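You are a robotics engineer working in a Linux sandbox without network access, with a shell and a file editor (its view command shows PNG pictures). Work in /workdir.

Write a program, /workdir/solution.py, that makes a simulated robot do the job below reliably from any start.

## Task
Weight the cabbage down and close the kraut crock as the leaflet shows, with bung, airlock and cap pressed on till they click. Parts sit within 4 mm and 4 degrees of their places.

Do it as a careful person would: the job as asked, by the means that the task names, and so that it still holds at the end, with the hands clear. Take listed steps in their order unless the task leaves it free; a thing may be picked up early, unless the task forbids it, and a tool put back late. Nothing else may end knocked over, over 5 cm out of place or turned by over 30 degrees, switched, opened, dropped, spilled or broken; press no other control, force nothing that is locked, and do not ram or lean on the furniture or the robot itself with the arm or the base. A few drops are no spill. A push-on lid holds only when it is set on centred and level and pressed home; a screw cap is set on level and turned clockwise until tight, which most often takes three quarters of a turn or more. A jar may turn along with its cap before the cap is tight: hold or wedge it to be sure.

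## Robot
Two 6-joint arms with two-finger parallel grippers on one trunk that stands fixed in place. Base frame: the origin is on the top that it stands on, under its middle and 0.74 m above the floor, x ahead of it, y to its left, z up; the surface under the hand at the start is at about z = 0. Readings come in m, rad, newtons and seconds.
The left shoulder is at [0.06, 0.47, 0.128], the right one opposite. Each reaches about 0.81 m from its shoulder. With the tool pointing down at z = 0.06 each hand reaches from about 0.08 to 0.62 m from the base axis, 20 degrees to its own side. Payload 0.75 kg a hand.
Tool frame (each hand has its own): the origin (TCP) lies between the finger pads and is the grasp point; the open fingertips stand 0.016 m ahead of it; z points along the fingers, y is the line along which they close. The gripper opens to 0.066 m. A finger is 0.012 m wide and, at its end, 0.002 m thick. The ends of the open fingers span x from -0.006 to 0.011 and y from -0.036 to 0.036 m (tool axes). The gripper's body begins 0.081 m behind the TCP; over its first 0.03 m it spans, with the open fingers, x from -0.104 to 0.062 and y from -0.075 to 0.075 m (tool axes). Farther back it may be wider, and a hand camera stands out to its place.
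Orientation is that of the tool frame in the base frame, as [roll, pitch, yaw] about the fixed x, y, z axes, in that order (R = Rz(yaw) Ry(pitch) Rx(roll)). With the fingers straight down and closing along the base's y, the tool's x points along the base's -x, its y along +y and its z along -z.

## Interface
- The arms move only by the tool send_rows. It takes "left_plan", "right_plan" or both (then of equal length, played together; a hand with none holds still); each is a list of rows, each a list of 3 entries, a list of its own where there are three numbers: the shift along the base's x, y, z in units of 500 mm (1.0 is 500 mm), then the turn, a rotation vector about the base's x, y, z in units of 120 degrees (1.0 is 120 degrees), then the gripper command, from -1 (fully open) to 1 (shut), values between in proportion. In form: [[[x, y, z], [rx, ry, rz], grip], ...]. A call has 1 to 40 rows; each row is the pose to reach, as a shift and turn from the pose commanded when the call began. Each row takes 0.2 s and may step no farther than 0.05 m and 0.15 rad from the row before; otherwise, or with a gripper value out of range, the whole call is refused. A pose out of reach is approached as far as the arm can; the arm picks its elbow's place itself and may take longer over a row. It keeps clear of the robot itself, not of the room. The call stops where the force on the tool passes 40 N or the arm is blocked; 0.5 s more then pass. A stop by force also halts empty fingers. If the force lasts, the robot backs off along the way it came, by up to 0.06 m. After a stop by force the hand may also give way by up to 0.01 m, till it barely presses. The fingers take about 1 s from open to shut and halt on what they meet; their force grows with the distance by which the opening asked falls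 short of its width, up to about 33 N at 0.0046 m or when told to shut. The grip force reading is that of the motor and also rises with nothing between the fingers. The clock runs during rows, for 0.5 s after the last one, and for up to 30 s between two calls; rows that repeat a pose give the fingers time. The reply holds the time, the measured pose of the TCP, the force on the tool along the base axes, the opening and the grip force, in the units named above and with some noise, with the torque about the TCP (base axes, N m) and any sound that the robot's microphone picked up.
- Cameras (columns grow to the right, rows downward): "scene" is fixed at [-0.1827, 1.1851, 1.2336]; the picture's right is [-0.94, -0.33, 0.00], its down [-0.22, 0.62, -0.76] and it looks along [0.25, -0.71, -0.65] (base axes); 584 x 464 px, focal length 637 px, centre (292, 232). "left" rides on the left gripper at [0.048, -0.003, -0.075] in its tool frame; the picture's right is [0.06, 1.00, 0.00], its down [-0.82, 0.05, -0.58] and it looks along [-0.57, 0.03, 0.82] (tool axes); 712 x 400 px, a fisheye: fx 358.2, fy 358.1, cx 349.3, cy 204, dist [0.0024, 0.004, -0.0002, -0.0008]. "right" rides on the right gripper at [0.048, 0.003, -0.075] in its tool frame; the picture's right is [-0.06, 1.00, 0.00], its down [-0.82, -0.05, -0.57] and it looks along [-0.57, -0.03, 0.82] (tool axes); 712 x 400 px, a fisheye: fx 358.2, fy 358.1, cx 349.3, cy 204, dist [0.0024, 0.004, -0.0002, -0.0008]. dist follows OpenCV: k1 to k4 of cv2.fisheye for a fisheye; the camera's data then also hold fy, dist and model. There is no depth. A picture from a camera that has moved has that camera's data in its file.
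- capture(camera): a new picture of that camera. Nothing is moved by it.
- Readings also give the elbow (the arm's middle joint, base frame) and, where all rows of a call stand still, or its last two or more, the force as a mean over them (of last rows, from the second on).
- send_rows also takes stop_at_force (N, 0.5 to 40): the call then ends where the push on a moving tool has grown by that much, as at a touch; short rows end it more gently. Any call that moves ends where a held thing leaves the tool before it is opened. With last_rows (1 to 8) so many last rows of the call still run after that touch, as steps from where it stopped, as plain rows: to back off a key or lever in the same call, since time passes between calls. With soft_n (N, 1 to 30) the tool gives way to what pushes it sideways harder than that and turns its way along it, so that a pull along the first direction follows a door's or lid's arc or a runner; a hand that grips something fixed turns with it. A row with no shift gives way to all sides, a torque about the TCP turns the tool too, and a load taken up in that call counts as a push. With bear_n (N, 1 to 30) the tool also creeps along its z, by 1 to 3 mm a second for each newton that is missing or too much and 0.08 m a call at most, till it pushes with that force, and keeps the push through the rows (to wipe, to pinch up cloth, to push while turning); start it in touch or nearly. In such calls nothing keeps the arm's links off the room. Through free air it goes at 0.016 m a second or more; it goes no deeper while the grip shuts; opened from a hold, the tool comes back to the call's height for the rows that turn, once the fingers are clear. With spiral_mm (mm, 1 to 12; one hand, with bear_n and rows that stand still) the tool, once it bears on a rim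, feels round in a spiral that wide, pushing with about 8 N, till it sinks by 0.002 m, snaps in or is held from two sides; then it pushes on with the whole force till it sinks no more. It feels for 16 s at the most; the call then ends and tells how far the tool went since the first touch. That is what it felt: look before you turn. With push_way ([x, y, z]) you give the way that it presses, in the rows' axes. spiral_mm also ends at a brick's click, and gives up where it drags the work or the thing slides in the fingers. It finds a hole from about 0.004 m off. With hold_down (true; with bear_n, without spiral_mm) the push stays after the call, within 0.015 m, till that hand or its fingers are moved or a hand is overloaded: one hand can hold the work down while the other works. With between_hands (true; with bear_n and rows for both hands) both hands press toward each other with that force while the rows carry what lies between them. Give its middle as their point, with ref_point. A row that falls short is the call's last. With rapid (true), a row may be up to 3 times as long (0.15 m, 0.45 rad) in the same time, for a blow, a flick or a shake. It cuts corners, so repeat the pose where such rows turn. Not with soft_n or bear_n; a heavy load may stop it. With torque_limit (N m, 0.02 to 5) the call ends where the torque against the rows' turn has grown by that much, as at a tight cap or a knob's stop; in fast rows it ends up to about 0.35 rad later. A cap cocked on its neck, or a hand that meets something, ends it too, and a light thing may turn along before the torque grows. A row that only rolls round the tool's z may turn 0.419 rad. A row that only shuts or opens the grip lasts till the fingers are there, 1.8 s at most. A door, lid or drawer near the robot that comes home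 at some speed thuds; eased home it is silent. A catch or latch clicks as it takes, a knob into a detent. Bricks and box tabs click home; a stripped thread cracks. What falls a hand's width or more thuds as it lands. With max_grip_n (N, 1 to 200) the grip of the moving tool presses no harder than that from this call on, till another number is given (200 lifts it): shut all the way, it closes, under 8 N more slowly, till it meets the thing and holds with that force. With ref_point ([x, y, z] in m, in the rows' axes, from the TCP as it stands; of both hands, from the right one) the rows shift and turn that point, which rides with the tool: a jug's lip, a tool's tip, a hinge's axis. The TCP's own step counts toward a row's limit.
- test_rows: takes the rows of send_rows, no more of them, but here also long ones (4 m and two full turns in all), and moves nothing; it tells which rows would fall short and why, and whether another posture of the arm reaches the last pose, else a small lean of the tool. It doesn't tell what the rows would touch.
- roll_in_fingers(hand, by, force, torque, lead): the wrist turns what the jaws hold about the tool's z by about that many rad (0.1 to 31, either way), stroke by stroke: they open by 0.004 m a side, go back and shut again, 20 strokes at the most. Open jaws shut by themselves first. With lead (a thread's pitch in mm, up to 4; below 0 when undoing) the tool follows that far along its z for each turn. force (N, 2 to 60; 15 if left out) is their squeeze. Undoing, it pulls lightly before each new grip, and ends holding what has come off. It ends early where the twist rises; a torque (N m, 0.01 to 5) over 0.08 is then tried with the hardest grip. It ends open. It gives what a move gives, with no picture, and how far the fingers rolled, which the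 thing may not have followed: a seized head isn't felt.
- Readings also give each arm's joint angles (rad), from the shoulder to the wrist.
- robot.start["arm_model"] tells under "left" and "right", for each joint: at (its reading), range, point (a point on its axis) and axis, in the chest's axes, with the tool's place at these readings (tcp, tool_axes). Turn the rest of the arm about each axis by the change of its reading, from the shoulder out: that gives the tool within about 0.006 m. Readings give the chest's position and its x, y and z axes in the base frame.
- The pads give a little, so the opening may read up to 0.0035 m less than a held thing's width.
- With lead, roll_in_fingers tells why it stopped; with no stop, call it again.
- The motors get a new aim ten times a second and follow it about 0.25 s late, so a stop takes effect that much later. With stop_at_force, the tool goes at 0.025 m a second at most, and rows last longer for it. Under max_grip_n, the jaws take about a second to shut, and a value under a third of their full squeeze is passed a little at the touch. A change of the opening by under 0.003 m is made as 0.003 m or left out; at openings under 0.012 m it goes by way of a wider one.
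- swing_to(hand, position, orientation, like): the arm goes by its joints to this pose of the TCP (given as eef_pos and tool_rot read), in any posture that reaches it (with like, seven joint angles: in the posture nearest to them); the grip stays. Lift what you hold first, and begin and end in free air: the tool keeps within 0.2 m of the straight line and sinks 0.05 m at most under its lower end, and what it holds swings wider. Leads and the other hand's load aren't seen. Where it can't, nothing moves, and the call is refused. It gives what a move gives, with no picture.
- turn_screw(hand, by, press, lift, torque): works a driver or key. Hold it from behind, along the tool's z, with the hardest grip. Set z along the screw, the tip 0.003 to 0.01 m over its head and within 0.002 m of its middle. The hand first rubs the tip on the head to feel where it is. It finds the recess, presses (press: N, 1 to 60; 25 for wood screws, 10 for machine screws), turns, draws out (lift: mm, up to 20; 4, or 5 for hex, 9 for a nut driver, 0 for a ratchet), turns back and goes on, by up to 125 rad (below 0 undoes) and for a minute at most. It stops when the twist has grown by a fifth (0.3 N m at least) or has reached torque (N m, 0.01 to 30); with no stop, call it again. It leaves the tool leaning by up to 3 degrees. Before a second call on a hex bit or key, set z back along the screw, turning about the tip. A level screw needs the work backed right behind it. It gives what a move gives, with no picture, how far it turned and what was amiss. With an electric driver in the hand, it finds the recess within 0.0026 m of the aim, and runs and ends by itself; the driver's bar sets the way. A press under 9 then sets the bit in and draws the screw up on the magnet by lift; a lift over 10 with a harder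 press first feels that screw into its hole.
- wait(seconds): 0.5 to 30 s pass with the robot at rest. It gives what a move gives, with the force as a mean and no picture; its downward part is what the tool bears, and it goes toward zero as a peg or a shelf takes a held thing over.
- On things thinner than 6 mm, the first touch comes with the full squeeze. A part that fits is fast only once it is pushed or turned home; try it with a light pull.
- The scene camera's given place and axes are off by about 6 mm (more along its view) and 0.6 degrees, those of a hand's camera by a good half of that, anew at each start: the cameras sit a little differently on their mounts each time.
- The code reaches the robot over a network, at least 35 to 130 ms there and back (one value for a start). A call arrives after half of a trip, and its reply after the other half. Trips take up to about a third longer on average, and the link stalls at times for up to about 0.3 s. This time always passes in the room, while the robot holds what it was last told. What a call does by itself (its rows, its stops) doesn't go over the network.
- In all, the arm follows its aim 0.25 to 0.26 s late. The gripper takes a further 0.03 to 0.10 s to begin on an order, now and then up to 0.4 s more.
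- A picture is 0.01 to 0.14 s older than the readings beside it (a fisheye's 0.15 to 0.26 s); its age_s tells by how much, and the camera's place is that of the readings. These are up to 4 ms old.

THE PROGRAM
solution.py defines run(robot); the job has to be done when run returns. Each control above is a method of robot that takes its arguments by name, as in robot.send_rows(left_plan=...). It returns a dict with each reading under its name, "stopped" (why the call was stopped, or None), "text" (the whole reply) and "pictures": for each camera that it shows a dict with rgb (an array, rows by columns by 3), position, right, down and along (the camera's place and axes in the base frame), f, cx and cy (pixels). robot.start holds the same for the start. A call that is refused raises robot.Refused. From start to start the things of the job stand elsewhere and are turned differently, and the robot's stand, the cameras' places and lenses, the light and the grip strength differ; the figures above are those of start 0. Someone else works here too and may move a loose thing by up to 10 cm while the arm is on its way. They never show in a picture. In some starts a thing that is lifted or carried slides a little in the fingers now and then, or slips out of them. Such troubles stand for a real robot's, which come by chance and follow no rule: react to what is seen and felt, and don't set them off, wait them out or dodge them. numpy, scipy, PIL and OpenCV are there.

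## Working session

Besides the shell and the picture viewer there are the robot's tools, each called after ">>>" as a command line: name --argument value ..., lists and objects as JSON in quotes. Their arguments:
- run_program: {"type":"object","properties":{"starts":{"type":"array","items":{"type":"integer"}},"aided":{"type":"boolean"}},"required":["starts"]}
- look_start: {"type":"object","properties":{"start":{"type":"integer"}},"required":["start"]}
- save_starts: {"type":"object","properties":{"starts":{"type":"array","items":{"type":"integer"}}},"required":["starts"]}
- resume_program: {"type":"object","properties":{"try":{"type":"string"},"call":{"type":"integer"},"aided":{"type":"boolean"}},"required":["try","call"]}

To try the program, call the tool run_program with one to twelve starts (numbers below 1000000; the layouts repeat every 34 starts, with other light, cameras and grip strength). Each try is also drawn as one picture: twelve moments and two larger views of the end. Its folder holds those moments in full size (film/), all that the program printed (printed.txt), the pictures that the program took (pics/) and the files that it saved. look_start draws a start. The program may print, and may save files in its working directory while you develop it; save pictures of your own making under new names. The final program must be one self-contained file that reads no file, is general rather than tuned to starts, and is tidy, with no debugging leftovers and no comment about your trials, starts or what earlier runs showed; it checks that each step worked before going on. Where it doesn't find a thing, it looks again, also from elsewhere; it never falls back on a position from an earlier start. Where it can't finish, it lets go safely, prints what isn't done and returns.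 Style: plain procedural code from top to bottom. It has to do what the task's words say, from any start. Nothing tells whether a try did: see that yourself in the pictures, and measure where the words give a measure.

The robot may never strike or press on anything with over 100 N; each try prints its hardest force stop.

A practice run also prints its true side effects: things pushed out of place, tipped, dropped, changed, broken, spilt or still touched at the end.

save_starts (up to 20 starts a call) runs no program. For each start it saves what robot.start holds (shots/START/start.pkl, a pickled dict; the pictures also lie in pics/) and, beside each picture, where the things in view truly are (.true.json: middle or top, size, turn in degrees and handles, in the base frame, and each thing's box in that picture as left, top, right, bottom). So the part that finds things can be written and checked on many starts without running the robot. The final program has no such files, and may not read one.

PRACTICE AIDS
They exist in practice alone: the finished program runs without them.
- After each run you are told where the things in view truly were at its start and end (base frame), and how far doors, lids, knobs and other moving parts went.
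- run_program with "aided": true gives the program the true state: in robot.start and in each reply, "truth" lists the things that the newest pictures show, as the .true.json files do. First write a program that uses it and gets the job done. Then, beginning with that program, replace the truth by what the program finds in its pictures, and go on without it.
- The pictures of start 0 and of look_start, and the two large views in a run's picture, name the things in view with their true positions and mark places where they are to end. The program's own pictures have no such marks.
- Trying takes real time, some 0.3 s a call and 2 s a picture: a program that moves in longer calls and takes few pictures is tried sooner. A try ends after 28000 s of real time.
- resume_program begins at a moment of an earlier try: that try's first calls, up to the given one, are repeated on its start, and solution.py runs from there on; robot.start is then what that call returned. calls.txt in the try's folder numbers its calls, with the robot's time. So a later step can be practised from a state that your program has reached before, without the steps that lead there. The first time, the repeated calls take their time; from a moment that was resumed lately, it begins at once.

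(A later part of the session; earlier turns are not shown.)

>>> run_program --starts '[336,337,338,339,340,341,342,343,344,345,346,347]' --aided false

```text
start 336: the program ran to its end; ended at 1013 s after 444 calls; force stops 0; side effects: none; picture: runs/029_start336/film.png
truly, at the start (base frame, m): kraut crock middle [0.272, -0.01, 0.066], turned -89.0 degrees; wooden follower middle [0.26, 0.172, 0.022], turned -81.0 degrees; half weight middle [0.301, 0.292, 0.017], turned 171.0 degrees; half weight middle [0.456, 0.338, 0.017], turned 159.0 degrees; rubber gasket middle [0.42, 0.155, 0.018], turned -90.0 degrees; crock lid middle [0.133, -0.184, 0.019], turned 5.0 degrees; red float middle [0.417, -0.073, 0.017], turned 11.0 degrees; rubber bung middle [0.483, -0.152, 0.014], turned -82.0 degrees; airlock middle [0.379, -0.39, 0.018], turned 10.0 degrees; airlock cap middle [0.132, -0.316, 0.007], turned 45.0 degrees; ring rest middle [0.42, 0.155, 0.008], turned -90.0 degrees; drying block middle [0.396, -0.192, 0.015], turned -75.0 degrees; leaflet middle [0.644, 0.002, 0.133], turned -96.0 degrees; cabbage middle [0.3, 0.565, 0.068], turned -70.0 degrees
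truly, at the end (base frame, m): kraut crock middle [0.272, -0.01, 0.066], turned -89.0 degrees; crock lid middle [0.273, -0.009, 0.138], turned -112.0 degrees; red float middle [0.274, -0.011, 0.207], turned -31.0 degrees; rubber bung middle [0.273, -0.009, 0.156], turned -79.0 degrees; airlock middle [0.273, -0.009, 0.189], turned -75.0 degrees; airlock cap middle [0.273, -0.009, 0.227], turned -75.0 degrees; cabbage middle [0.3, 0.565, 0.068], turned -70.0 degrees; pickling salt box middle [0.3, -0.55, 0.055], turned -98.0 degrees; kraut tamper middle [0.48, -0.52, 0.127], turned -90.0 degrees; cabbage middle [0.5, 0.545, 0.068], turned 50.0 degrees

start 337: the program ran to its end; ended at 1681 s after 419 calls; force stops 0; side effects: none; picture: runs/029_start337/film.png
truly, at the start (base frame, m): kraut crock middle [0.269, -0.116, 0.066], turned -1.0 degrees; wooden follower middle [0.196, 0.053, 0.022], turned -4.0 degrees; half weight middle [0.225, 0.286, 0.017], turned -148.0 degrees; half weight middle [0.417, 0.259, 0.017], turned -23.0 degrees; rubber gasket middle [0.392, 0.075, 0.018], turned -108.0 degrees; crock lid middle [0.243, -0.351, 0.019], turned -67.0 degrees; red float middle [0.409, -0.149, 0.017], turned -92.0 degrees; rubber bung middle [0.395, -0.485, 0.014], turned -63.0 degrees; airlock middle [0.41, -0.085, 0.018], turned 144.0 degrees; airlock cap middle [0.382, -0.377, 0.007], turned -151.0 degrees; kraut tamper middle [0.48, -0.62, 0.127], turned -90.0 degrees; ring rest middle [0.392, 0.075, 0.008], turned -108.0 degrees; pickling salt box middle [0.3, -0.65, 0.055], turned -98.0 degrees; drying block middle [0.405, -0.265, 0.015], turned -90.0 degrees; leaflet middle [0.629, -0.067, 0.133], turned -88.0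 degrees; cabbage middle [0.3, 0.465, 0.068], turned -70.0 degrees
truly, at the end (base frame, m): kraut crock middle [0.269, -0.116, 0.066], turned -1.0 degrees; wooden follower middle [0.196, 0.053, 0.022], turned -4.0 degrees; half weight middle [0.225, 0.286, 0.017], turned -148.0 degrees; half weight middle [0.417, 0.259, 0.017], turned -23.0 degrees; rubber gasket middle [0.392, 0.075, 0.018], turned -108.0 degrees; crock lid middle [0.243, -0.351, 0.019], turned -67.0 degrees; red float middle [0.409, -0.149, 0.017], turned -92.0 degrees; rubber bung middle [0.395, -0.485, 0.014], turned -63.0 degrees; airlock middle [0.41, -0.085, 0.018], turned 144.0 degrees; airlock cap middle [0.382, -0.377, 0.007], turned -151.0 degrees; cabbage middle [0.3, 0.465, 0.068], turned -70.0 degrees; pickling salt box middle [0.3, -0.65, 0.055], turned -98.0 degrees; cabbage middle [0.5, 0.445, 0.068], turned 50.0 degrees; kraut tamper middle [0.48, -0.62, 0.127], turned -90.0 degrees; drying block middle [0.405, -0.265, 0.015], turned -90.0 degrees
Placing the follower: the crock is not where it was.
Placing the follower: the crock is not where it was.
Placing the follower: the crock is not where it was.
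Placing the follower: the crock is not where it was.
Placing the follower: the crock is not where it was.
Placing the follower: the crock is not where it was.
Placing the follower: the crock is not where it was.
Placing the follower: the crock is not where it was.
Placing the follower: the crock is not where it was.
Placing the follower: the crock is not where it was.
Stopped: the follower can't be placed. Not done: follower, weight 1, weight 2, gasket, lid, bung, airlock, float, cap.

start 338: the program ran to its end; ended at 1126 s after 475 calls; force stops 0; side effects: none; picture: runs/029_start338/film.png
truly, at the start (base frame, m): kraut crock middle [0.28, 0.0, 0.066], turned -90.0 degrees; wooden follower middle [0.25, 0.181, 0.022], turned -15.0 degrees; half weight middle [0.254, 0.346, 0.017], turned 58.0 degrees; half weight middle [0.422, 0.36, 0.017], turned -31.0 degrees; rubber gasket middle [0.42, 0.155, 0.018], turned -90.0 degrees; crock lid middle [0.207, -0.28, 0.019], turned -6.0 degrees; red float middle [0.408, -0.38, 0.017], turned 149.0 degrees; rubber bung middle [0.43, 0.007, 0.014], turned 44.0 degrees; airlock middle [0.398, -0.294, 0.018], turned 128.0 degrees; airlock cap middle [0.323, -0.132, 0.007], turned 152.0 degrees; drying block middle [0.405, -0.165, 0.015], turned -90.0 degrees; ring rest middle [0.42, 0.155, 0.008], turned -90.0 degrees; leaflet middle [0.634, -0.096, 0.133], turned -96.0 degrees
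truly, at the end (base frame, m): kraut crock middle [0.228, -0.033, 0.066], turned -87.0 degrees; rubber gasket middle [0.228, -0.033, 0.124], turned -151.0 degrees; crock lid middle [0.228, -0.033, 0.138], turned -92.0 degrees; red float middle [0.228, -0.033, 0.207], turned 15.0 degrees; rubber bung middle [0.228, -0.033, 0.156], turned 75.0 degrees; airlock middle [0.228, -0.033, 0.189], turned -60.0 degrees; airlock cap middle [0.228, -0.033, 0.227], turned 106.0 degrees; cabbage middle [0.3, 0.565, 0.068], turned -70.0 degrees; pickling salt box middle [0.3, -0.55, 0.055], turned -98.0 degrees; kraut tamper middle [0.48, -0.52, 0.127], turned -90.0 degrees; cabbage middle [0.5, 0.545, 0.068], turned 50.0 degrees
Placing the follower: the crock is not where it was.

start 339: the program ran to its end; ended at 922 s after 408 calls; force stops 0; side effects: none; picture: runs/029_start339/film.png
truly, at the start (base frame, m): kraut crock middle [0.175, -0.146, 0.066], turned -176.0 degrees; wooden follower middle [0.171, 0.044, 0.022], turned -179.0 degrees; half weight middle [0.263, 0.189, 0.017], turned -87.0 degrees; half weight middle [0.395, 0.158, 0.017], turned -5.0 degrees; rubber gasket middle [0.428, 0.013, 0.018], turned -84.0 degrees; crock lid middle [0.232, -0.413, 0.019], turned -111.0 degrees; red float middle [0.439, -0.472, 0.017], turned -142.0 degrees; rubber bung middle [0.305, -0.013, 0.014], turned 43.0 degrees; airlock middle [0.513, -0.361, 0.018], turned -138.0 degrees; airlock cap middle [0.396, -0.561, 0.007], turned -111.0 degrees; cabbage middle [0.3, 0.415, 0.068], turned -70.0 degrees; cabbage middle [0.5, 0.395, 0.068], turned 50.0 degrees; pickling salt box middle [0.3, -0.7, 0.055], turned -98.0 degrees; kraut tamper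 middle [0.48, -0.67, 0.127], turned -90.0 degrees; drying block middle [0.429, -0.313, 0.015], turned -66.0 degrees
truly, at the end (base frame, m): kraut crock middle [0.175, -0.146, 0.066], turned -176.0 degrees; rubber gasket middle [0.175, -0.146, 0.124], turned 5.0 degrees; crock lid middle [0.175, -0.147, 0.138], turned -140.0 degrees; red float middle [0.175, -0.147, 0.207], turned 143.0 degrees; rubber bung middle [0.175, -0.147, 0.156], turned -11.0 degrees; airlock middle [0.175, -0.147, 0.189], turned -61.0 degrees; airlock cap middle [0.175, -0.147, 0.227], turned -18.0 degrees; cabbage middle [0.3, 0.415, 0.068], turned -70.0 degrees; cabbage middle [0.5, 0.395, 0.068], turned 50.0 degrees; pickling salt box middle [0.3, -0.7, 0.055], turned -98.0 degrees; kraut tamper middle [0.48, -0.67, 0.127], turned -90.0 degrees; drying block middle [0.429, -0.313, 0.015], turned -66.0 degrees

start 340: the program ran to its end; ended at 907 s after 422 calls; force stops 0; side effects: none; picture: runs/029_start340/film.png
truly, at the start (base frame, m): kraut crock middle [0.238, -0.097, 0.066], turned -91.0 degrees; wooden follower middle [0.258, 0.079, 0.022], turned -88.0 degrees; half weight middle [0.122, 0.127, 0.017], turned 180.0 degrees; half weight middle [0.487, 0.256, 0.017], turned -129.0 degrees; rubber gasket middle [0.418, 0.026, 0.018], turned -88.0 degrees; crock lid middle [0.164, -0.27, 0.019], turned 1.0 degrees; red float middle [0.387, -0.112, 0.017], turned -74.0 degrees; rubber bung middle [0.451, -0.268, 0.014], turned 2.0 degrees; airlock middle [0.46, -0.153, 0.018], turned -154.0 degrees; airlock cap middle [0.309, -0.431, 0.007], turned 140.0 degrees; kraut tamper middle [0.48, -0.62, 0.127], turned -90.0 degrees; pickling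 salt box middle [0.3, -0.65, 0.055], turned -98.0 degrees; ring rest middle [0.418, 0.026, 0.008], turned -88.0 degrees; drying block middle [0.404, -0.283, 0.015], turned -95.0 degrees; leaflet middle [0.641, -0.045, 0.133], turned -90.0 degrees
truly, at the end (base frame, m): kraut crock middle [0.239, -0.097, 0.066], turned -91.0 degrees; rubber gasket middle [0.239, -0.097, 0.124], turned -118.0 degrees; crock lid middle [0.239, -0.096, 0.138], turned 66.0 degrees; red float middle [0.24, -0.097, 0.207], turned -108.0 degrees; rubber bung middle [0.239, -0.096, 0.156], turned -61.0 degrees; airlock middle [0.239, -0.096, 0.189], turned -60.0 degrees; airlock cap middle [0.239, -0.096, 0.227], turned 171.0 degrees; cabbage middle [0.3, 0.465, 0.068], turned -70.0 degrees; pickling salt box middle [0.3, -0.65, 0.055], turned -98.0 degrees; cabbage middle [0.5, 0.445, 0.068], turned 50.0 degrees; kraut tamper middle [0.48, -0.62, 0.127], turned -90.0 degrees; drying block middle [0.403, -0.283, 0.015], turned -95.0 degrees

start 341: the program ran to its end; ended at 861 s after 412 calls; force stops 0; side effects: none; picture: runs/029_start341/film.png
truly, at the start (base frame, m): kraut crock middle [0.232, -0.001, 0.066], turned -88.0 degrees; wooden follower middle [0.215, 0.169, 0.022], turned -76.0 degrees; half weight middle [0.197, 0.338, 0.017], turned -14.0 degrees; half weight middle [0.539, 0.336, 0.017], turned -77.0 degrees; rubber gasket middle [0.426, 0.109, 0.018], turned -103.0 degrees; crock lid middle [0.243, -0.212, 0.019], turned -88.0 degrees; red float middle [0.203, -0.415, 0.017], turned -146.0 degrees; rubber bung middle [0.252, -0.327, 0.014], turned -138.0 degrees; airlock middle [0.361, -0.418, 0.018], turned -109.0 degrees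; airlock cap middle [0.378, -0.273, 0.007], turned 90.0 degrees; ring rest middle [0.426, 0.109, 0.008], turned -103.0 degrees; drying block middle [0.405, -0.165, 0.015], turned -90.0 degrees; leaflet middle [0.636, 0.007, 0.133], turned -88.0 degrees
truly, at the end (base frame, m): kraut crock middle [0.232, -0.001, 0.066], turned -88.0 degrees; rubber gasket middle [0.233, -0.001, 0.124], turned -147.0 degrees; crock lid middle [0.232, -0.001, 0.138], turned -106.0 degrees; red float middle [0.232, 0.0, 0.207], turned 101.0 degrees; rubber bung middle [0.232, -0.001, 0.156], turned 121.0 degrees; airlock middle [0.232, -0.001, 0.189], turned -61.0 degrees; airlock cap middle [0.232, -0.001, 0.227], turned -44.0 degrees; pickling salt box middle [0.3, -0.55, 0.055], turned -98.0 degrees; kraut tamper middle [0.48, -0.52, 0.127], turned -90.0 degrees; cabbage middle [0.5, 0.545, 0.068], turned 50.0 degrees

start 342: the program ran to its end; ended at 941 s after 439 calls; force stops 0; side effects: none; picture: runs/029_start342/film.png
truly, at the start (base frame, m): kraut crock middle [0.28, 0.0, 0.066], turned -90.0 degrees; wooden follower middle [0.231, 0.171, 0.022], turned 5.0 degrees; half weight middle [0.237, 0.324, 0.017], turned -122.0 degrees; half weight middle [0.534, 0.372, 0.017], turned -165.0 degrees; rubber gasket middle [0.444, 0.183, 0.018], turned -120.0 degrees; crock lid middle [0.21, -0.2, 0.019], turned 168.0 degrees; red float middle [0.469, -0.295, 0.017], turned 133.0 degrees; rubber bung middle [0.477, 0.027, 0.014], turned -79.0 degrees; airlock middle [0.301, -0.369, 0.018], turned 159.0 degrees; airlock cap middle [0.395, -0.384, 0.007], turned 144.0 degrees; drying block middle [0.405, -0.165, 0.015], turned -90.0 degrees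; leaflet middle [0.629, -0.152, 0.133], turned -86.0 degrees; ring rest middle [0.444, 0.183, 0.008], turned -120.0 degrees; kraut tamper middle [0.48, -0.52, 0.127], turned -90.0 degrees; pickling salt box middle [0.3, -0.55, 0.055], turned -98.0 degrees
truly, at the end (base frame, m): kraut crock middle [0.28, 0.0, 0.066], turned -90.0 degrees; rubber gasket middle [0.28, 0.0, 0.124], turned -150.0 degrees; crock lid middle [0.28, 0.001, 0.138], turned 75.0 degrees; red float middle [0.279, 0.0, 0.207], turned -106.0 degrees; rubber bung middle [0.28, 0.001, 0.156], turned -83.0 degrees; airlock middle [0.28, 0.001, 0.189], turned -61.0 degrees; airlock cap middle [0.28, 0.001, 0.227], turned -50.0 degrees; cabbage middle [0.3, 0.565, 0.068], turned -70.0 degrees; pickling salt box middle [0.3, -0.55, 0.055], turned -98.0 degrees; kraut tamper middle [0.48, -0.52, 0.127], turned -90.0 degrees; cabbage middle [0.5, 0.545, 0.068], turned 50.0 degrees

start 343: the program ran to its end; ended at 999 s after 440 calls; force stops 0; side effects: none; picture: runs/029_start343/film.png
truly, at the start (base frame, m): kraut crock middle [0.28, 0.0, 0.066], turned -90.0 degrees; wooden follower middle [0.174, 0.177, 0.022], turned 79.0 degrees; half weight middle [0.298, 0.355, 0.017], turned -144.0 degrees; half weight middle [0.458, 0.339, 0.017], turned 114.0 degrees; rubber gasket middle [0.411, 0.175, 0.018], turned -87.0 degrees; crock lid middle [0.205, -0.188, 0.019], turned -74.0 degrees; red float middle [0.338, -0.343, 0.017], turned -80.0 degrees; rubber bung middle [0.389, -0.302, 0.014], turned 37.0 degrees; airlock middle [0.078, -0.14, 0.018], turned -167.0 degrees; airlock cap middle [0.473, -0.268, 0.007], turned 19.0 degrees; drying block middle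 [0.405, -0.165, 0.015], turned -90.0 degrees; ring rest middle [0.411, 0.175, 0.008], turned -87.0 degrees; leaflet middle [0.634, 0.029, 0.133], turned -98.0 degrees; kraut tamper middle [0.48, -0.52, 0.127], turned -90.0 degrees; cabbage middle [0.3, 0.565, 0.068], turned -70.0 degrees
truly, at the end (base frame, m): kraut crock middle [0.28, 0.0, 0.066], turned -90.0 degrees; crock lid middle [0.28, 0.001, 0.138], turned -173.0 degrees; red float middle [0.281, -0.001, 0.207], turned 58.0 degrees; rubber bung middle [0.28, 0.001, 0.156], turned -24.0 degrees; airlock middle [0.28, 0.001, 0.189], turned -61.0 degrees; airlock cap middle [0.28, 0.001, 0.227], turned 126.0 degrees; cabbage middle [0.3, 0.565, 0.068], turned -70.0 degrees; pickling salt box middle [0.3, -0.55, 0.055], turned -98.0 degrees; kraut tamper middle [0.48, -0.52, 0.127], turned -90.0 degrees; cabbage middle [0.5, 0.545, 0.068], turned 50.0 degrees
Placing the cap: the cap is not where it was.

start 344: the program ran to its end; ended at 911 s after 421 calls; force stops 0; side effects: none; picture: runs/029_start344/film.png
truly, at the start (base frame, m): kraut crock middle [0.214, -0.062, 0.066], turned 171.0 degrees; wooden follower middle [0.157, 0.129, 0.022], turned -60.0 degrees; half weight middle [0.304, 0.342, 0.017], turned -127.0 degrees; half weight middle [0.541, 0.329, 0.017], turned -8.0 degrees; rubber gasket middle [0.436, 0.107, 0.018], turned -85.0 degrees; crock lid middle [0.161, -0.307, 0.019], turned 176.0 degrees; red float middle [0.489, -0.306, 0.017], turned 132.0 degrees; rubber bung middle [0.425, -0.019, 0.014], turned -132.0 degrees; airlock middle [0.463, -0.205, 0.018], turned 83.0 degrees; airlock cap middle [0.292, -0.282, 0.007], turned -2.0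 degrees; drying block middle [0.405, -0.165, 0.015], turned -90.0 degrees; ring rest middle [0.436, 0.107, 0.008], turned -85.0 degrees; leaflet middle [0.627, -0.106, 0.133], turned -90.0 degrees
truly, at the end (base frame, m): kraut crock middle [0.214, -0.062, 0.066], turned 171.0 degrees; rubber gasket middle [0.215, -0.061, 0.124], turned -145.0 degrees; crock lid middle [0.215, -0.062, 0.138], turned 88.0 degrees; red float middle [0.215, -0.062, 0.207], turned -88.0 degrees; rubber bung middle [0.215, -0.062, 0.156], turned -149.0 degrees; airlock middle [0.215, -0.062, 0.189], turned -60.0 degrees; airlock cap middle [0.215, -0.062, 0.227], turned -85.0 degrees; cabbage middle [0.3, 0.565, 0.068], turned -70.0 degrees; pickling salt box middle [0.3, -0.55, 0.055], turned -98.0 degrees; kraut tamper middle [0.48, -0.52, 0.127], turned -90.0 degrees; cabbage middle [0.5, 0.545, 0.068], turned 50.0 degrees

start 345: the program ran to its end; ended at 1051 s after 469 calls; force stops 0; side effects: none; picture: runs/029_start345/film.png
truly, at the start (base frame, m): kraut crock middle [0.232, -0.144, 0.066], turned -92.0 degrees; wooden follower middle [0.184, 0.052, 0.022], turned -126.0 degrees; half weight middle [0.155, 0.235, 0.017], turned -83.0 degrees; half weight middle [0.417, 0.183, 0.017], turned -101.0 degrees; rubber gasket middle [0.411, 0.013, 0.018], turned -90.0 degrees; crock lid middle [0.225, -0.333, 0.019], turned -80.0 degrees; red float middle [0.292, -0.564, 0.017], turned -147.0 degrees; rubber bung middle [0.461, -0.35, 0.014], turned 18.0 degrees; airlock middle [0.258, -0.478, 0.018], turned -137.0 degrees; airlock cap middle [0.419, -0.491, 0.007], turned 176.0 degrees; cabbage middle [0.3, 0.415, 0.068], turned -70.0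 degrees; cabbage middle [0.5, 0.395, 0.068], turned 50.0 degrees; pickling salt box middle [0.3, -0.7, 0.055], turned -98.0 degrees; drying block middle [0.405, -0.315, 0.015], turned -90.0 degrees; kraut tamper middle [0.48, -0.67, 0.127], turned -90.0 degrees; leaflet middle [0.617, -0.251, 0.133], turned -93.0 degrees
truly, at the end (base frame, m): kraut crock middle [0.232, -0.144, 0.066], turned -92.0 degrees; rubber gasket middle [0.232, -0.144, 0.124], turned -30.0 degrees; crock lid middle [0.232, -0.144, 0.138], turned -114.0 degrees; red float middle [0.231, -0.144, 0.207], turned 79.0 degrees; rubber bung middle [0.232, -0.144, 0.156], turned 154.0 degrees; airlock middle [0.232, -0.144, 0.189], turned -60.0 degrees; airlock cap middle [0.232, -0.144, 0.227], turned 10.0 degrees; cabbage middle [0.3, 0.415, 0.068], turned -70.0 degrees; cabbage middle [0.5, 0.395, 0.068], turned 50.0 degrees; pickling salt box middle [0.3, -0.7, 0.055], turned -98.0 degrees; drying block middle [0.405, -0.315, 0.015], turned -90.0 degrees; kraut tamper middle [0.48, -0.67, 0.127], turned -90.0 degrees
Placing the lid: the right arm was stopped: stopped in row 6 (right hand): the held thing left the tool; the commanded pose is now the measured one.

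start 346: the program ran to its end; ended at 1012 s after 461 calls; force stops 0; side effects: none; picture: runs/029_start346/film.png
truly, at the start (base frame, m): kraut crock middle [0.277, 0.041, 0.066], turned -87.0 degrees; wooden follower middle [0.229, 0.218, 0.022], turned -87.0 degrees; half weight middle [0.325, 0.37, 0.017], turned -47.0 degrees; half weight middle [0.543, 0.406, 0.017], turned 101.0 degrees; rubber gasket middle [0.42, 0.205, 0.018], turned -90.0 degrees; crock lid middle [0.2, -0.165, 0.019], turned 155.0 degrees; red float middle [0.161, -0.363, 0.017], turned -1.0 degrees; rubber bung middle [0.242, -0.299, 0.014], turned 163.0 degrees; airlock middle [0.4, -0.014, 0.018], turned -135.0 degrees; airlock cap middle [0.461, -0.305, 0.007], turned 53.0 degrees; drying block middle [0.411, -0.117, 0.015], turned -87.0 degrees; ring rest middle [0.42, 0.205, 0.008], turned -90.0 degrees; leaflet middle [0.638, 0.076, 0.133], turned -91.0 degrees; kraut tamper middle [0.48, -0.47, 0.127], turned -90.0 degrees; cabbage middle [0.3, 0.615, 0.068], turned -70.0 degrees; pickling salt box middle [0.3, -0.5, 0.055], turned -98.0 degrees
truly, at the end (base frame, m): kraut crock middle [0.277, 0.041, 0.066], turned -87.0 degrees; rubber gasket middle [0.278, 0.041, 0.124], turned -138.0 degrees; crock lid middle [0.277, 0.041, 0.138], turned 45.0 degrees; red float middle [0.276, 0.042, 0.207], turned -119.0 degrees; rubber bung middle [0.277, 0.041, 0.156], turned 37.0 degrees; airlock middle [0.277, 0.041, 0.189], turned 81.0 degrees; airlock cap middle [0.277, 0.041, 0.227], turned 173.0 degrees; pickling salt box middle [0.3, -0.5, 0.055], turned -98.0 degrees; cabbage middle [0.3, 0.615, 0.068], turned -70.0 degrees; kraut tamper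 middle [0.48, -0.47, 0.127], turned -90.0 degrees; cabbage middle [0.5, 0.595, 0.068], turned 50.0 degrees
Placing the lid: the right arm was stopped: stopped in row 5 (right hand): the held thing left the tool; the commanded pose is now the measured one.

start 347: the program ran to its end; ended at 991 s after 459 calls; force stops 0; side effects: none; picture: runs/029_start347/film.png
truly, at the start (base frame, m): kraut crock middle [0.244, -0.01, 0.066], turned -83.0 degrees; wooden follower middle [0.238, 0.178, 0.022], turned 175.0 degrees; half weight middle [0.257, 0.386, 0.017], turned 136.0 degrees; half weight middle [0.45, 0.365, 0.017], turned 27.0 degrees; rubber gasket middle [0.44, 0.195, 0.018], turned -90.0 degrees; crock lid middle [0.14, -0.203, 0.019], turned -169.0 degrees; red float middle [0.489, -0.25, 0.017], turned -169.0 degrees; rubber bung middle [0.353, -0.154, 0.014], turned 81.0 degrees; airlock middle [0.378, -0.364, 0.018], turned 50.0 degrees; airlock cap middle [0.287, -0.146, 0.007], turned 66.0 degrees; drying block middle [0.405, -0.165, 0.015], turned -90.0 degrees; ring rest middle [0.44, 0.195, 0.008], turned -90.0 degrees; leaflet middle [0.635, 0.017, 0.133], turned -87.0 degrees; kraut tamper middle [0.48, -0.52, 0.127], turned -90.0 degrees
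truly, at the end (base frame, m): kraut crock middle [0.155, -0.012, 0.066], turned -83.0 degrees; rubber gasket middle [0.154, -0.012, 0.124], turned 150.0 degrees; crock lid middle [0.155, -0.012, 0.138], turned -168.0 degrees; red float middle [0.155, -0.014, 0.207], turned -12.0 degrees; rubber bung middle [0.155, -0.012, 0.156], turned 49.0 degrees; airlock middle [0.155, -0.012, 0.189], turned -60.0 degrees; airlock cap middle [0.155, -0.012, 0.227], turned 6.0 degrees; cabbage middle [0.3, 0.565, 0.068], turned -70.0 degrees; pickling salt box middle [0.3, -0.55, 0.055], turned -98.0 degrees; kraut tamper middle [0.48, -0.52, 0.127], turned -90.0 degrees; cabbage middle [0.5, 0.545, 0.068], turned 50.0 degrees
Placing the follower: the crock is not where it was.
```

```bash
cd /workdir; ls runs/029_start337; ls runs/029_start337/pics | wc -l; head -c 3000 runs/029_start337/calls.txt; cat tools/again.py; cat src/35_vision.py
```

```text
calls.txt
film
film.png
pics
printed.txt
solution.py
254
1 0.8 s swing_to
2 6.6 s send_rows
3 6.7 s capture
4 7.7 s swing_to
5 10.5 s send_rows
6 10.6 s capture
7 10.9 s capture
8 14.2 s send_rows
9 14.3 s capture
10 17.2 s send_rows
11 17.3 s capture
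12 20.6 s send_rows
13 20.7 s capture
14 23.0 s send_rows
15 23.1 s capture
16 27.6 s send_rows
17 27.7 s capture
18 32.6 s send_rows
19 32.7 s capture
20 37.6 s send_rows
21 37.7 s capture
22 44.0 s send_rows
23 44.1 s capture
24 47.2 s send_rows
25 47.3 s capture
26 50.0 s send_rows
27 50.1 s capture
28 53.1 s send_rows
29 53.2 s capture
30 56.9 s send_rows
31 57.0 s capture
32 62.2 s send_rows
33 62.3 s capture
34 67.0 s send_rows
35 67.1 s capture
36 71.7 s send_rows
37 71.8 s capture
38 105.4 s send_rows
39 105.5 s capture
40 108.9 s send_rows
41 109.0 s capture
42 113.8 s send_rows
43 113.9 s capture
44 118.6 s send_rows
45 118.7 s capture
46 122.0 s send_rows
47 122.1 s capture
48 125.8 s send_rows
49 126.0 s capture
50 130.5 s send_rows
51 130.6 s capture
52 136.2 s send_rows
53 136.3 s capture
54 148.9 s send_rows
55 149.0 s capture
56 153.6 s send_rows
57 153.7 s capture
58 158.2 s send_rows
59 158.3 s capture
60 161.7 s send_rows
61 161.8 s capture
62 165.7 s send_rows
63 165.8 s capture
64 170.0 s send_rows
65 170.1 s capture
66 176.8 s send_rows
67 176.8 s capture
68 184.1 s send_rows
69 184.2 s capture
70 196.0 s send_rows
71 199.8 s send_rows
72 201.2 s send_rows
73 208.1 s send_rows
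74 210.5 s send_rows
75 210.6 s capture
76 214.7 s send_rows
77 214.8 s capture
78 223.9 s send_rows
79 229.5 s send_rows
80 234.1 s send_rows
81 234.2 s capture
82 237.8 s send_rows
83 237.9 s capture
84 262.1 s send_rows
85 270.2 s send_rows
86 274.6 s send_rows
87 274.8 s capture
88 279.2 s send_rows
89 279.3 s capture
90 288.1 s send_rows
91 293.9 s send_rows
92 298.3 s send_rows
93 298.4 s capture
94 302.5 s send_rows
95 302.6 s capture
96 312.1 s send_rows
97 318.3 s send_rows
98 321.7 s send_rows
99 321.8 s capture
100 329.5 s send_rows
101 334.1 s send_rows
102 335.5 s send_rows
103 336.9 s send_rows
104 345.1 s send_rows
105 350.3 s send_rows
106 350.4 s capture
107 355.7 s send_rows
108 355.8 s capture
109 364.3 s send_rows
110 370.3 s send_rows
111 373.7 s send_rows
112 373.8 s capture
113 377.1 s send_rows
114 377.2 s capture
115 408.0 s swing_to
116 409.4 s send_rows
117 415.4 s send_rows
118 416.2 s swing_to
119 417.6 s send_rows
120 425.8 s send_rows
121 431.8 s send_rows
122 431.9 s capture
123 440.9 s send_rows
124 448.7 s send_rows
125 448.8 s capture
126 456.7 s send_rows
127 460.7 s send_rows
128 460.8 s capture
129 468.6 s send_rows
130 473.1 s send_rows
131 473.1 s capture
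132 481.1 s send_rows
133 481.2 s capture
134 486.6 s send_rows
135 488.0 s send_rows
136 489.4 s send_rows
137 497.4 s send_rows
138 503.2 s send_rows
139 503.3 s capture
140 507.4 s send_rows
141 507.5 s capture
142 514.8 s send_rows
143 521.6 s send_rows
144 521.7 s capture
145 526.6 s send_rows
146 526.7 s capture
147 530.0 s swing_to
148 531.4 s send_rows
149 537.8 # replay a recorded run with its own solution.py; saves the world at the end / at a call:  python tools/again.py 020_start165 [call]
import sys,pickle,os
d='/workdir/runs/'+sys.argv[1];stop=int(sys.argv[2]) if len(sys.argv)>2 else 10**9
os.makedirs('/tmp/again',exist_ok=True);os.chdir('/tmp/again')
exec(open(d+'/solution.py').read())
L=pickle.load(open(d+'/rec.pkl','rb'))
class End(BaseException): pass
class Replay:
    class Refused(Exception): pass
    def __init__(s): s.i=1;s.start=L[0][2]
    def __getattr__(s,n):
        if n=='log': raise AttributeError(n)
        def f(**kw):
            if s.i>=min(len(L),stop+1): raise End
            name,kw0,r,_=L[s.i];assert name==n,(s.i,name,n);s.i+=1;return r
        return f
compare=lambda *a:None
try: _run(Replay())
except End: pass
w=dict(vars(world));w.pop('robot');pickle.dump(w,open(d+'/world_end.pkl','wb'))


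# ---------------------------------------------------------------- pictures

DICE = np.random.default_rng(0)


def arms_now():
    return {hand: SimpleNamespace(**vars(arm)) for hand, arm in world.arms.items()}


def develop(hand, shot):
    """A picture with its edge maps and with the state of both arms."""
    for arm in world.arms.values():
        if np.abs(arm.read - arm.local.near).max() > 0.15:
            arm.local = local_error(arm.read)
    image = cv2.GaussianBlur(shot["rgb"].astype(np.float32), (0, 0), 0.7)
    image += 0.6 * (image - image.mean(2, keepdims=True))
    across, down = (cv2.Sobel(image, -1, *order, scale=0.125) for order in ((1, 0), (0, 1)))
    xx, xy, yy = (np.sum(a * b, 2) for a, b in ((across, across), (across, down), (down, down)))
    steep = [np.sqrt(np.abs(xx * c * c + 2 * xy * c * s + yy * s * s))
             for c, s in turn(Z, np.arange(8) * np.pi / 8)[:, :2, 0].astype(np.float32)]
    clear = [np.maximum(steep[k] - steep[k - 4], 0) for k in range(8)]
    edginess = np.array([255 * cv2.GaussianBlur(edge / (edge + 10), (0, 0), 1) for edge in clear]).astype(np.uint8)
    return SimpleNamespace(hand=hand, rgb=shot["rgb"], image=image, edginess=edginess, dist=shot["dist"],
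                           focal=np.array([shot["f"], shot["fy"]]), centre=np.array([shot["cx"], shot["cy"]]),
                           arms=arms_now())


def look(hand):
    return develop(hand, world.robot.capture(camera=hand)["pictures"][hand])


def camera_of(picture):
    return locate(picture.arms[picture.hand].mount, picture.arms)[0]


def project(picture, points):
    """Pixels of points in the camera's frame."""
    radius = np.hypot(points[..., 0], points[..., 1]) + 1e-12
    angle = np.arctan2(radius, points[..., 2])
    bent = angle * np.polyval([*picture.dist[::-1], 1], angle ** 2)
    return points[..., :2] * (bent / radius)[..., None] * picture.focal + picture.centre


def sample(image, pixels):
    flat = pixels.reshape(len(pixels), -1, 2).astype(np.float32)
    values = cv2.remap(image, flat[..., 0], flat[..., 1], cv2.INTER_LINEAR, borderMode=cv2.BORDER_REPLICATE)
    return values.reshape(pixels.shape[:-1] + image.shape[2:])


def in_view(picture, points, apart_from=None):
    """Which points (camera's frame) lie in the picture, hidden neither by the robot nor by another opaque thing."""
    pixels = project(picture, points)
    free = np.all((pixels > 3) & (pixels < np.array(picture.rgb.shape[1::-1]) - 4), 1)
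    camera = camera_of(picture)
    points, eye = moved(camera, points), camera[:3, 3]
    ways, ranges = unit(points - eye), norm(points - eye, axis=1)

    def passing(centre, radius):
        along = np.clip(ways @ (centre - eye), 0, ranges)
        return free & (along * (along - 2 * ways @ (centre - eye)) + np.sum((centre - eye) ** 2) < radius ** 2)

    bodies = [(tool(hand, picture.arms), finger_solids(round(arm.width, 3)), 0.1, 0.002)
              for hand, arm in picture.arms.items() if apart_from is None or apart_from.kind != "fingers"]
    bodies += [(pose_of(thing, picture.arms), thing.shape.solids, thing.shape.extent + 0.01, 0.001)
               for thing in world.things.values() if thing is not apart_from and thing.kind != "airlock"]
    for pose, solids, extent, margin in bodies:
        near = passing(pose[:3, 3], extent)
        local = moved(inv(pose), np.vstack([points[near], eye]))
        for solid in solids if near.any() else ():
            if distance_to(solid, local[-1]) > margin:
                free[near] &= ~hides(solid, local[:-1], local[-1], margin)
    for centre, radius in zip(*arm_balls(other(picture.hand), joints(other(picture.hand), picture.arms))):
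        free &= ~passing(centre, radius)
    return free


# ---------------------------------------------------------------- fitting a shape's edges to a picture

def facing_edges(form, pose):
    """The edges that a shape shows at this pose in the camera's frame."""
    eye = inv(form.squash) @ inv(pose)[:3, 3]
    edges = np.vstack([form.edges] + [flanks(*cylinder, eye) for cylinder in form.cylinders])
    for solid in form.solids:
        edges = edges[~hides(solid, edges[:, :3], eye, -0.0005)]
    edges = np.vstack([edges] + [horizon(*ball, eye) for ball in form.balls])
    return (edges.reshape(-1, 3) @ form.squash).reshape(-1, 6)


def drawn(picture, edges, pose):
    """Pixels and normals of edge points, and how far these shift along the normals with a step of the pose."""
    points = moved(pose, edges[:, :3])
    pixels = project(picture, points)
    rates = (project(picture, points[:, None] + 1e-6 * np.eye(3)) - pixels[:, None]) / 1e-6
    tangents = unit(np.einsum("nk,nkp->np", edges[:, 3:] @ pose[:3, :3].T, rates))
    normals = tangents[:, ::-1] * (1, -1)
    rates = np.einsum("nkp,np->nk", rates, normals)
    return pixels, normals, np.hstack([rates, np.cross(points - pose[:3, 3], rates)])


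def find_edges(picture, pixels, normals, reach):
    """Distance along each normal to the likeliest edge of the picture, and a weight for its clearness."""
    steps = np.arange(-reach - 1, reach + 1.1, 0.5)
    probes = pixels[:, None] + normals[:, None] * steps[:, None]
    aside = normals[:, None, ::-1] * (1, -1)
    before, on, after = (sample(picture.image, probes + k * aside) for k in (-1, 0, 1))
    profile = (before + on + after) / 3
    steep = norm(profile[:, 2:] - profile[:, :-2], axis=2)
    clear = np.maximum(steep - norm(after - before, axis=2)[:, 1:-1] / 2, 0)[:, 1:-1]
    peaks = (steep[:, 1:-1] >= steep[:, 2:]) & (steep[:, 1:-1] > steep[:, :-2])
    best = np.argmax(peaks * np.sqrt(clear) * np.exp(-(steps[2:-2] / reach) ** 2), 1)
    each = np.arange(len(pixels))
    a, b, c = (steep[each, best + k] for k in range(3))
    strength = (peaks * clear)[each, best]
    return (steps[2:-2][best] + np.clip(0.25 * (a - c) / np.minimum(a - 2 * b + c, -1e-6), -0.3, 0.3),
            strength ** 2 / (strength ** 2 + 7 ** 2))


def likely_poses(picture, edges, expected, covariance):
    """The poses within the uncertainty at which most edges agree, the best one first."""
    pixels, _, slopes = drawn(picture, edges, expected)
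    middle = edges[:, :3].mean(0, keepdims=True)
    point = moved(expected, middle)
    centre = project(picture, point)[0]
    rates = (project(picture, point + 1e-6 * np.eye(3)) - centre).T / 1e-6
    rates = np.hstack([rates, np.cross(point - expected[:3, 3], rates)])
    scatter = rates @ covariance @ rates.T
    gain = covariance @ rates.T @ inv(scatter)
    reach = int(min(3.5 * np.sqrt(np.linalg.eigvalsh(scatter)[-1]) + 3, 150))
    shifts = np.stack(np.meshgrid(*[np.arange(-reach, reach + 1)] * 2), -1)
    penalty = 0.004 * np.sum(shifts @ inv(scatter + np.eye(2)) * shifts, -1, dtype=np.float32)

    def placed(step, shift):
        for _ in range(3):
            step = step + gain @ (centre + shift - project(picture, moved(nudged(expected, step), middle))[0])
        return nudged(expected, step)

    # Shifts across the picture are searched in full; size and turn are sampled.
    rest = covariance - gain @ rates @ covariance
    count = int(min(3 * np.mean(np.sum(slopes @ rest * slopes, 1)), 40))
    edginess, scored = np.pad(picture.edginess, ((0, 0), (reach, reach), (reach, reach))), []
    for step in [np.zeros(6), *DICE.multivariate_normal(np.zeros(6), 1.5 * rest, count, check_valid="ignore")]:
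        pixels, normals, _ = drawn(picture, edges, placed(step, 0))
        pixels = np.clip(np.round(pixels).astype(int), 0, np.array(picture.rgb.shape[1::-1]) - 1)
        ways = np.round(np.arctan2(normals[:, 1], normals[:, 0]) * 8 / np.pi).astype(int) % 8
        patches = [edginess[way, v:v + 2 * reach + 1, u:u + 2 * reach + 1] for (u, v), way in zip(pixels, ways)]
        score = np.mean(patches, 0, dtype=np.float32) / 255 - penalty
        scored.append((score.max(), placed(step, shifts.reshape(-1, 2)[score.argmax()])))
    return [pose for _, pose in sorted(scored, key=lambda pair: -pair[0])]


def shown_edges(picture, thing, pose):
    """The thing's edges that the picture should show, and their share of all that face the camera."""
    facing = facing_edges(thing.shape, pose)
    edges = facing[in_view(picture, moved(pose, facing[:, :3]), thing)]
    return edges, len(edges) / max(len(facing), 1) * (len(edges) > 12)


def refine(picture, thing, pose, expected, covariance):
    """Draw a pose onto the picture's edges; gives a sighting."""
    weight = inv(covariance)
    for reach in (4, 3, 2, 1.5, 1.5):
        if reach in (4, 2):
            edges, share = shown_edges(picture, thing, pose)
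            if share < 0.15:
                return None
        pixels, normals, slopes = drawn(picture, edges, pose)
        gaps, clearness = find_edges(picture, pixels, normals, reach)
        step = np.zeros(6)
        for width in reach * np.array([1, 0.6, 0.4, 0.3]):
            trust = clearness / (1 + ((gaps - slopes @ step) / width) ** 2) / (0.4 * reach) ** 2
            step = np.linalg.solve(weight + slopes.T * trust @ slopes,
                                   slopes.T @ (trust * gaps) - weight @ step_to(expected, pose))
        start, pose = pose, nudged(pose, step)
    # Blur and glare make things look a little larger or smaller, and rounded edges move with the light.
    size = norm(pixels - pixels.mean(0), axis=1).mean()
    depth = np.r_[pose[:3, 3] * 0.2 / size, 0, 0, 0]
    rows = np.linalg.qr(np.sqrt(trust)[:, None] * np.column_stack([slopes, gaps]), mode="r")[:6]
    blur = rows[:, :6] @ (np.outer(depth, depth) + spread(0.00015, 10 / size)) @ rows[:, :6].T
    rows = np.linalg.solve(np.linalg.cholesky(np.eye(6) + blur), rows)
    surprise = step_to(expected, pose)
    return SimpleNamespace(hand=picture.hand, arms=picture.arms, site=thing.site, pose=start,
                           root=rows[:, :6], target=rows[:, 6], found=pose, pixels=pixels, share=share,
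                           quality=np.mean(clearness * np.exp(-((gaps - slopes @ step) / 0.9) ** 2)),
                           surprise=surprise @ weight @ surprise)


def fit(picture, thing, expected, covariance):
    """The best fit of a thing near its expected pose; None if too little of it is in view."""
    edges, share = shown_edges(picture, thing, expected)
    if share < 0.15:
        return None
    fits = [refine(picture, thing, pose, expected, covariance)
            for pose in likely_poses(picture, edges, expected, covariance)[:3]]
    return max(filter(None, fits), key=lambda sighting: sighting.quality, default=None)


def sight(picture, thing):
    """Fit a thing where the present knowledge expects it."""
    expected, slopes = seen_from(picture.hand, thing.site, picture.arms)
    return fit(picture, thing, expected, slopes @ world.covariance @ slopes.T + spread(0.0005, 0.5))


def accept(sighting):
    """Take a convincing sighting into the calibration."""
    good = sighting is not None and sighting.quality > 0.33 and sighting.surprise < 40
    if good:
        take_in(sighting)
    return good


def rehearse(thing, pictures):
    """How well the thing at its present site fits each picture, and where; what is known stays as it was."""
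    kept, covariance, values = len(world.sightings), world.covariance, [block.value for block in world.unknowns]
    sightings = (sight(picture, thing) for picture in pictures)
    qualities = np.array([sighting.quality if accept(sighting) else 0.2 for sighting in sightings])
    pose, world.sightings, world.covariance = own_pose(thing.site), world.sightings[:kept], covariance
    for block, value in zip(world.unknowns, values):
        block.value = value
    return qualities, pose


def observe(hand, *wanted):
    """Take a picture and fit the wanted things and other parts near by; gives those that were seen."""
    picture = look(hand)
    eye = camera_of(picture)[:3, 3]
    others = [thing for thing in world.things.values() if thing.kind in ("crock", *HOLDS)
              and not any(thing is first for first in wanted) and norm(pose_of(thing)[:3, 3] - eye) < 0.4]
    seen = []
    for thing in [*wanted, *others]:
        sighting = sight(picture, thing)
        if sighting and sighting.share > (0.15 if any(thing is first for first in wanted) else 0.5) and accept(sighting):
            seen.append(thing.name)
    calibrate()
    return seen
```

View /workdir/runs/029_start337/film.png

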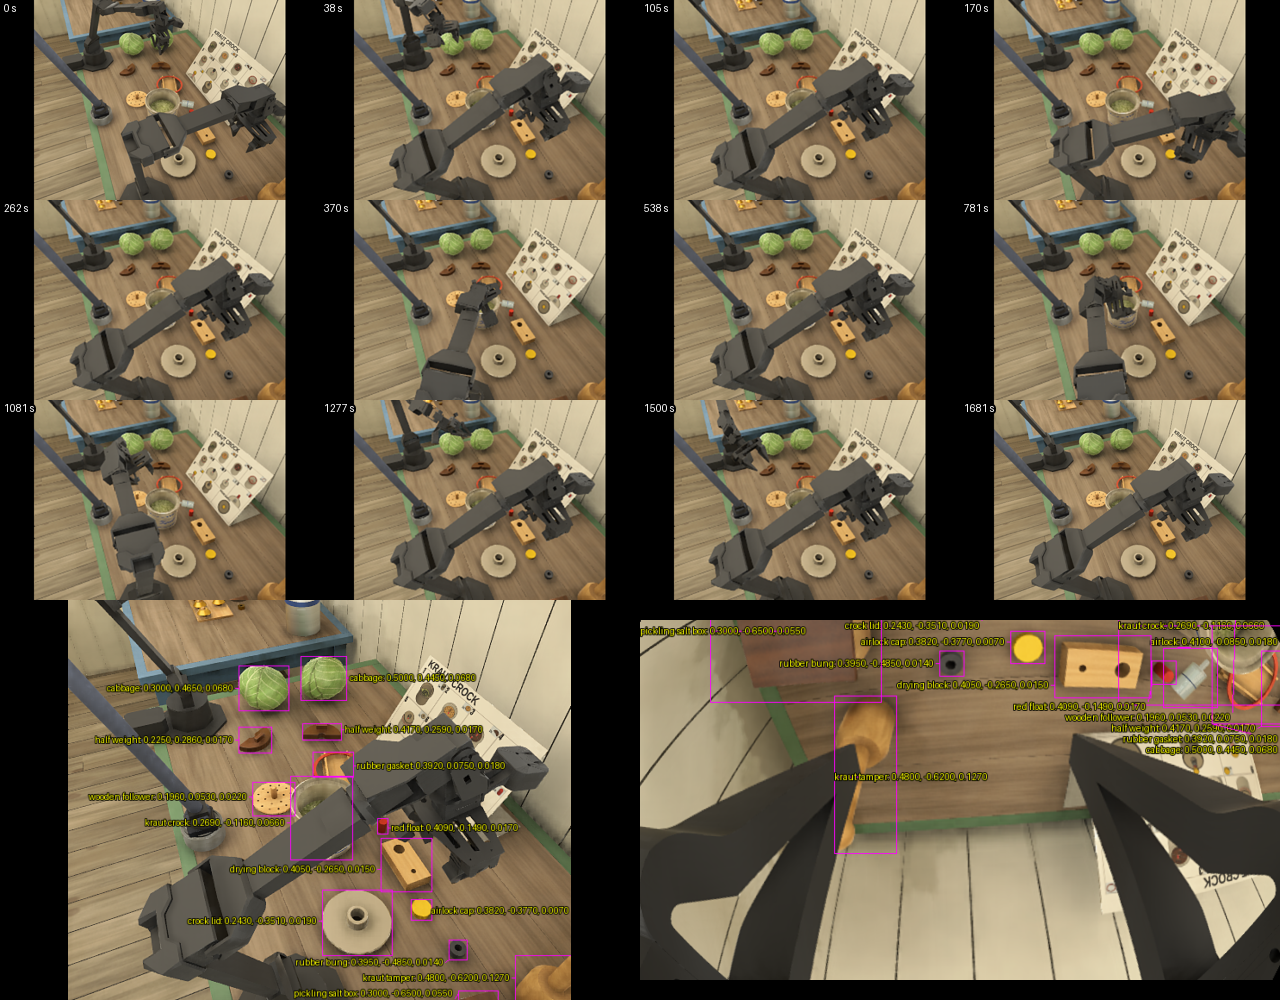

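```bash
cd /workdir; cat exp/full.py; cat tools/build.py; cat tools/dev.py; cat tools/recpic.py; cat runs/029_start337/printed.txt | head -3; ls runs/029_start337/pics | head -70 | tr '\n' ' '
```

```text
_run=run
def run(robot):
    robot=Rec(robot)
    try: _run(robot)
    finally: robot.save()
import glob,sys
src=''.join(open(f).read() for f in sorted(glob.glob('/workdir/src/*.py')))
if len(sys.argv)>1: src+='\n\n'+open('/workdir/tools/dev.py').read()+'\n'+open(sys.argv[1]).read()
open('/workdir/solution.py','w').write(src)
"""dev helpers appended to the sources"""
import pickle,os
KIND={'kraut crock':'crock','wooden follower':'follower','half weight':'weight','rubber gasket':'gasket','crock lid':'lid','rubber bung':'bung','red float':'float','airlock cap':'cap','airlock':'airlock','drying block':'block','pickling salt box':'salt box','kraut tamper':'tamper','cabbage':'cabbage','leaflet':'leaflet','ring rest':'rest'}
def truth_pose(t):
    k=KIND[t['name']];c=np.array(t['centre']);R=turn(Z,t['yaw']*DEG)
    if k=='airlock' and t['tilt']>45:
        z=-R[:,0];return frame(np.array([np.cross(Z,z),Z,z]).T,c-z*0.041)
    if k=='weight': return frame(R,[*(c-R@[0,0.030,0])[:2],t['foot_top_z'][0]])
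    return frame(R,[c[0],c[1],t['foot_top_z'][0]])
def truth_things(lists):
    seen={}
    for L in lists:
        for t in L:
            if t['name'] in KIND: seen[(t['name'],tuple(np.round(t['centre'],2)))]=t
    out={}
    for t in seen.values():
        k=KIND[t['name']];T=truth_pose(t)
        if any(kk==k and norm(TT[:3,3]-T[:3,3])<0.02 for kk,TT in out.values()): continue
        n=k if k not in('weight','cabbage') else k+str(1+sum(kk==k for kk,_ in out.values()));out[n]=(k,T)
    return out
class Rec:
    def __init__(s,robot): s.r=robot;s.start=robot.start;s.Refused=robot.Refused;s.log=[('start',{},robot.start,None)]
    def __getattr__(s,n):
        def f(**kw):
            r=getattr(s.r,n)(**kw);s.log.append((n,kw,r,{h:(getattr(a,'aim',None),a.offsets.value.copy()) for h,a in world.arms.items()}));return r
        return f
    def save(s): pickle.dump(s.log,open('rec.pkl','wb'))
import time as _time
T0=_time.time()
def note(*a):
    if hasattr(world.robot,'log'): _print(f'[{len(world.robot.log)-1} {_time.time()-T0:.0f}s]',*[np.round(x,1) if isinstance(x,np.ndarray) else round(x,4) if isinstance(x,float) else x for x in a],flush=True,file=open('log.txt','a'))
_print=print
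def print(*a,**k):
    _print(*a,**k)
    if hasattr(getattr(world,'robot',None),'log'):
        _print(*a,file=open('log.txt','a'),flush=True)
        w=dict(vars(world));w.pop('robot');pickle.dump(w,open(f'world_{len(world.robot.log)-1}.pkl','wb'))
np.set_printoptions(suppress=True,linewidth=200)
def truth_now(robot,kinds=None):
    r=[r for _,_,r,_ in robot.log if 'truth' in r][-1];return r['truth']
def aided_survey(robot):
    tr=[robot.start['truth']]
    for h,s in(('left',1),('right',-1)):
        resume(h);q=joints(h).copy();q[1:]=REST[1:];sweep(h,[joints(h),q]);tr.append(robot.capture(camera=h)['truth'])
        sweep(h,[joints(h),REST]);p=look(h);tr.append(truth_now(robot))
        f=SimpleNamespace(name='fingers',kind='fingers',shape=fingers_shape(world.arms[h].width),site=site(np.eye(4),spread(1e-4,0.05),h))
        print('fingers',accept(sight(p,f)))
    tr.append(robot.capture(camera='scene')['truth'])
    for h,s in(('left',-1),('right',1)):
        sweep(h,[joints(h),REST+(s*0.8,0,0,0,-0.3,0)]);tr.append(robot.capture(camera=h)['truth']);sweep(h,[joints(h),REST])
    for n,(k,T) in truth_things(tr).items():
        add_thing(n,k,T,spread([.003,.003,.0003],[.1,.1,1]) if k!='airlock' else spread([.003,.003,.0005],[1,1,2]))
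    T=world.things
    if 'rest' not in T: add_thing('rest','rest',frame(pose_of(T['gasket'])[:3,:3],pose_of(T['gasket'])[:3,3]*(1,1,0)))
    print(list(world.things))
_accept=accept
def accept(s):
    g=_accept(s)
    if s is not None and VERB[0]: print('      ',s.hand,[t.name for t in world.things.values() if t.site is s.site],f'q{s.quality:.2f} s{s.surprise:.0f} v{s.share:.2f}',g)
    return g
VERB=[0]
def compare(robot,name):
    if not any('truth' in r for _,_,r,_ in robot.log[-3:]): return
    t=world.things[name];P=pose_of(t);c=[x for x in truth_now(robot) if KIND.get(x['name'])==t.kind]
    if c:
        x=min(c,key=lambda x:norm(np.array(x['centre'])-P[:3,3]));note('   TRUTH',name,x['centre'],x['foot_top_z'],'tilt',x['tilt'],'yaw',x['yaw'],'| est',np.round(P[:3,3]*1e3,1),'tilt',round(angle_between(P[:3,2],Z)/DEG,1))

_follow=follow;TRACK=[0]
def follow(hand,postures,push=None):
    a=tool(hand);r=_follow(hand,postures,push);arm=world.arms[hand]
    if TRACK[0]:
        G=tool_at(hand,postures[-1]);note('         trk',hand[0],len(postures),'move',step_to(a,G)[:3]*1e3,'miss',step_to(G,tool(hand))*1e3,'q',(joints(hand)-postures[-1])*1e3,'bias',arm.bias*1e3,'F',arm.force)
    return r

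def aided_refind(robot,t):
    for h in HANDS:
        tr=[x for x in robot.capture(camera=h)['truth'] if KIND.get(x['name'])==t.kind]
        if tr:
            x=min(tr,key=lambda x:norm(np.array(x['centre'])-pose_of(t)[:3,3]));print('REFOUND',x);resite(t,truth_pose(x),spread(.002,1));return
"""recpic.py RUN:call ... [crop x0,y0,x1,y1 scale cols via env K,S,C] -> view/m.jpg"""
import sys,pickle,cv2,numpy as np,os
K=[int(v) for v in os.environ.get('K','0,0,712,400').split(',')];S=float(os.environ.get('S',1));C=int(os.environ.get('C',2));cache={};T=[]
for a in sys.argv[1:]:
    r,i=a.split(':')
    if r not in cache: cache={r:pickle.load(open(f'/workdir/runs/{r}/rec.pkl','rb'))}
    n,kw,rep,_=cache[r][int(i)];im=rep['pictures'][kw['camera']]['rgb'][K[1]:K[3],K[0]:K[2],::-1]
    im=cv2.resize(np.ascontiguousarray(im),None,fx=S,fy=S,interpolation=cv2.INTER_CUBIC if S>1 else cv2.INTER_AREA);cv2.putText(im,a+' '+kw['camera'],(3,14),0,.45,(255,255,0),1);T.append(im)
while len(T)%C: T.append(T[0]*0)
cv2.imwrite('/workdir/view/m.jpg',np.vstack([np.hstack(T[i:i+C]) for i in range(0,len(T),C)]))
Placing the follower: the crock is not where it was.
Placing the follower: the crock is not where it was.
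Placing the follower: the crock is not where it was.
000_left.json 000_left.png 000_right.json 000_right.png 000_scene.json 000_scene.png 004_left.json 004_left.png 007_right.json 007_right.png 008_left.json 008_left.png 011_left.json 011_left.png 013_left.json 013_left.png 016_left.json 016_left.png 018_left.json 018_left.png 021_left.json 021_left.png 024_left.json 024_left.png 027_left.json 027_left.png 030_right.json 030_right.png 032_right.json 032_right.png 035_right.json 035_right.png 037_right.json 037_right.png 040_right.json 040_right.png 043_right.json 043_right.png 045_right.json 045_right.png 048_right.json 048_right.png 051_left.json 051_left.png 053_left.json 053_left.png 056_left.json 056_left.png 058_left.json 058_left.png 061_right.json 061_right.png 063_right.json 063_right.png 066_right.json 066_right.png 068_right.json 068_right.png 071_left.json 071_left.png 073_left.json 073_left.png 076_left.json 076_left.png 078_left.json 078_left.png 080_right.json 080_right.png 083_right.json 083_right.png 
```

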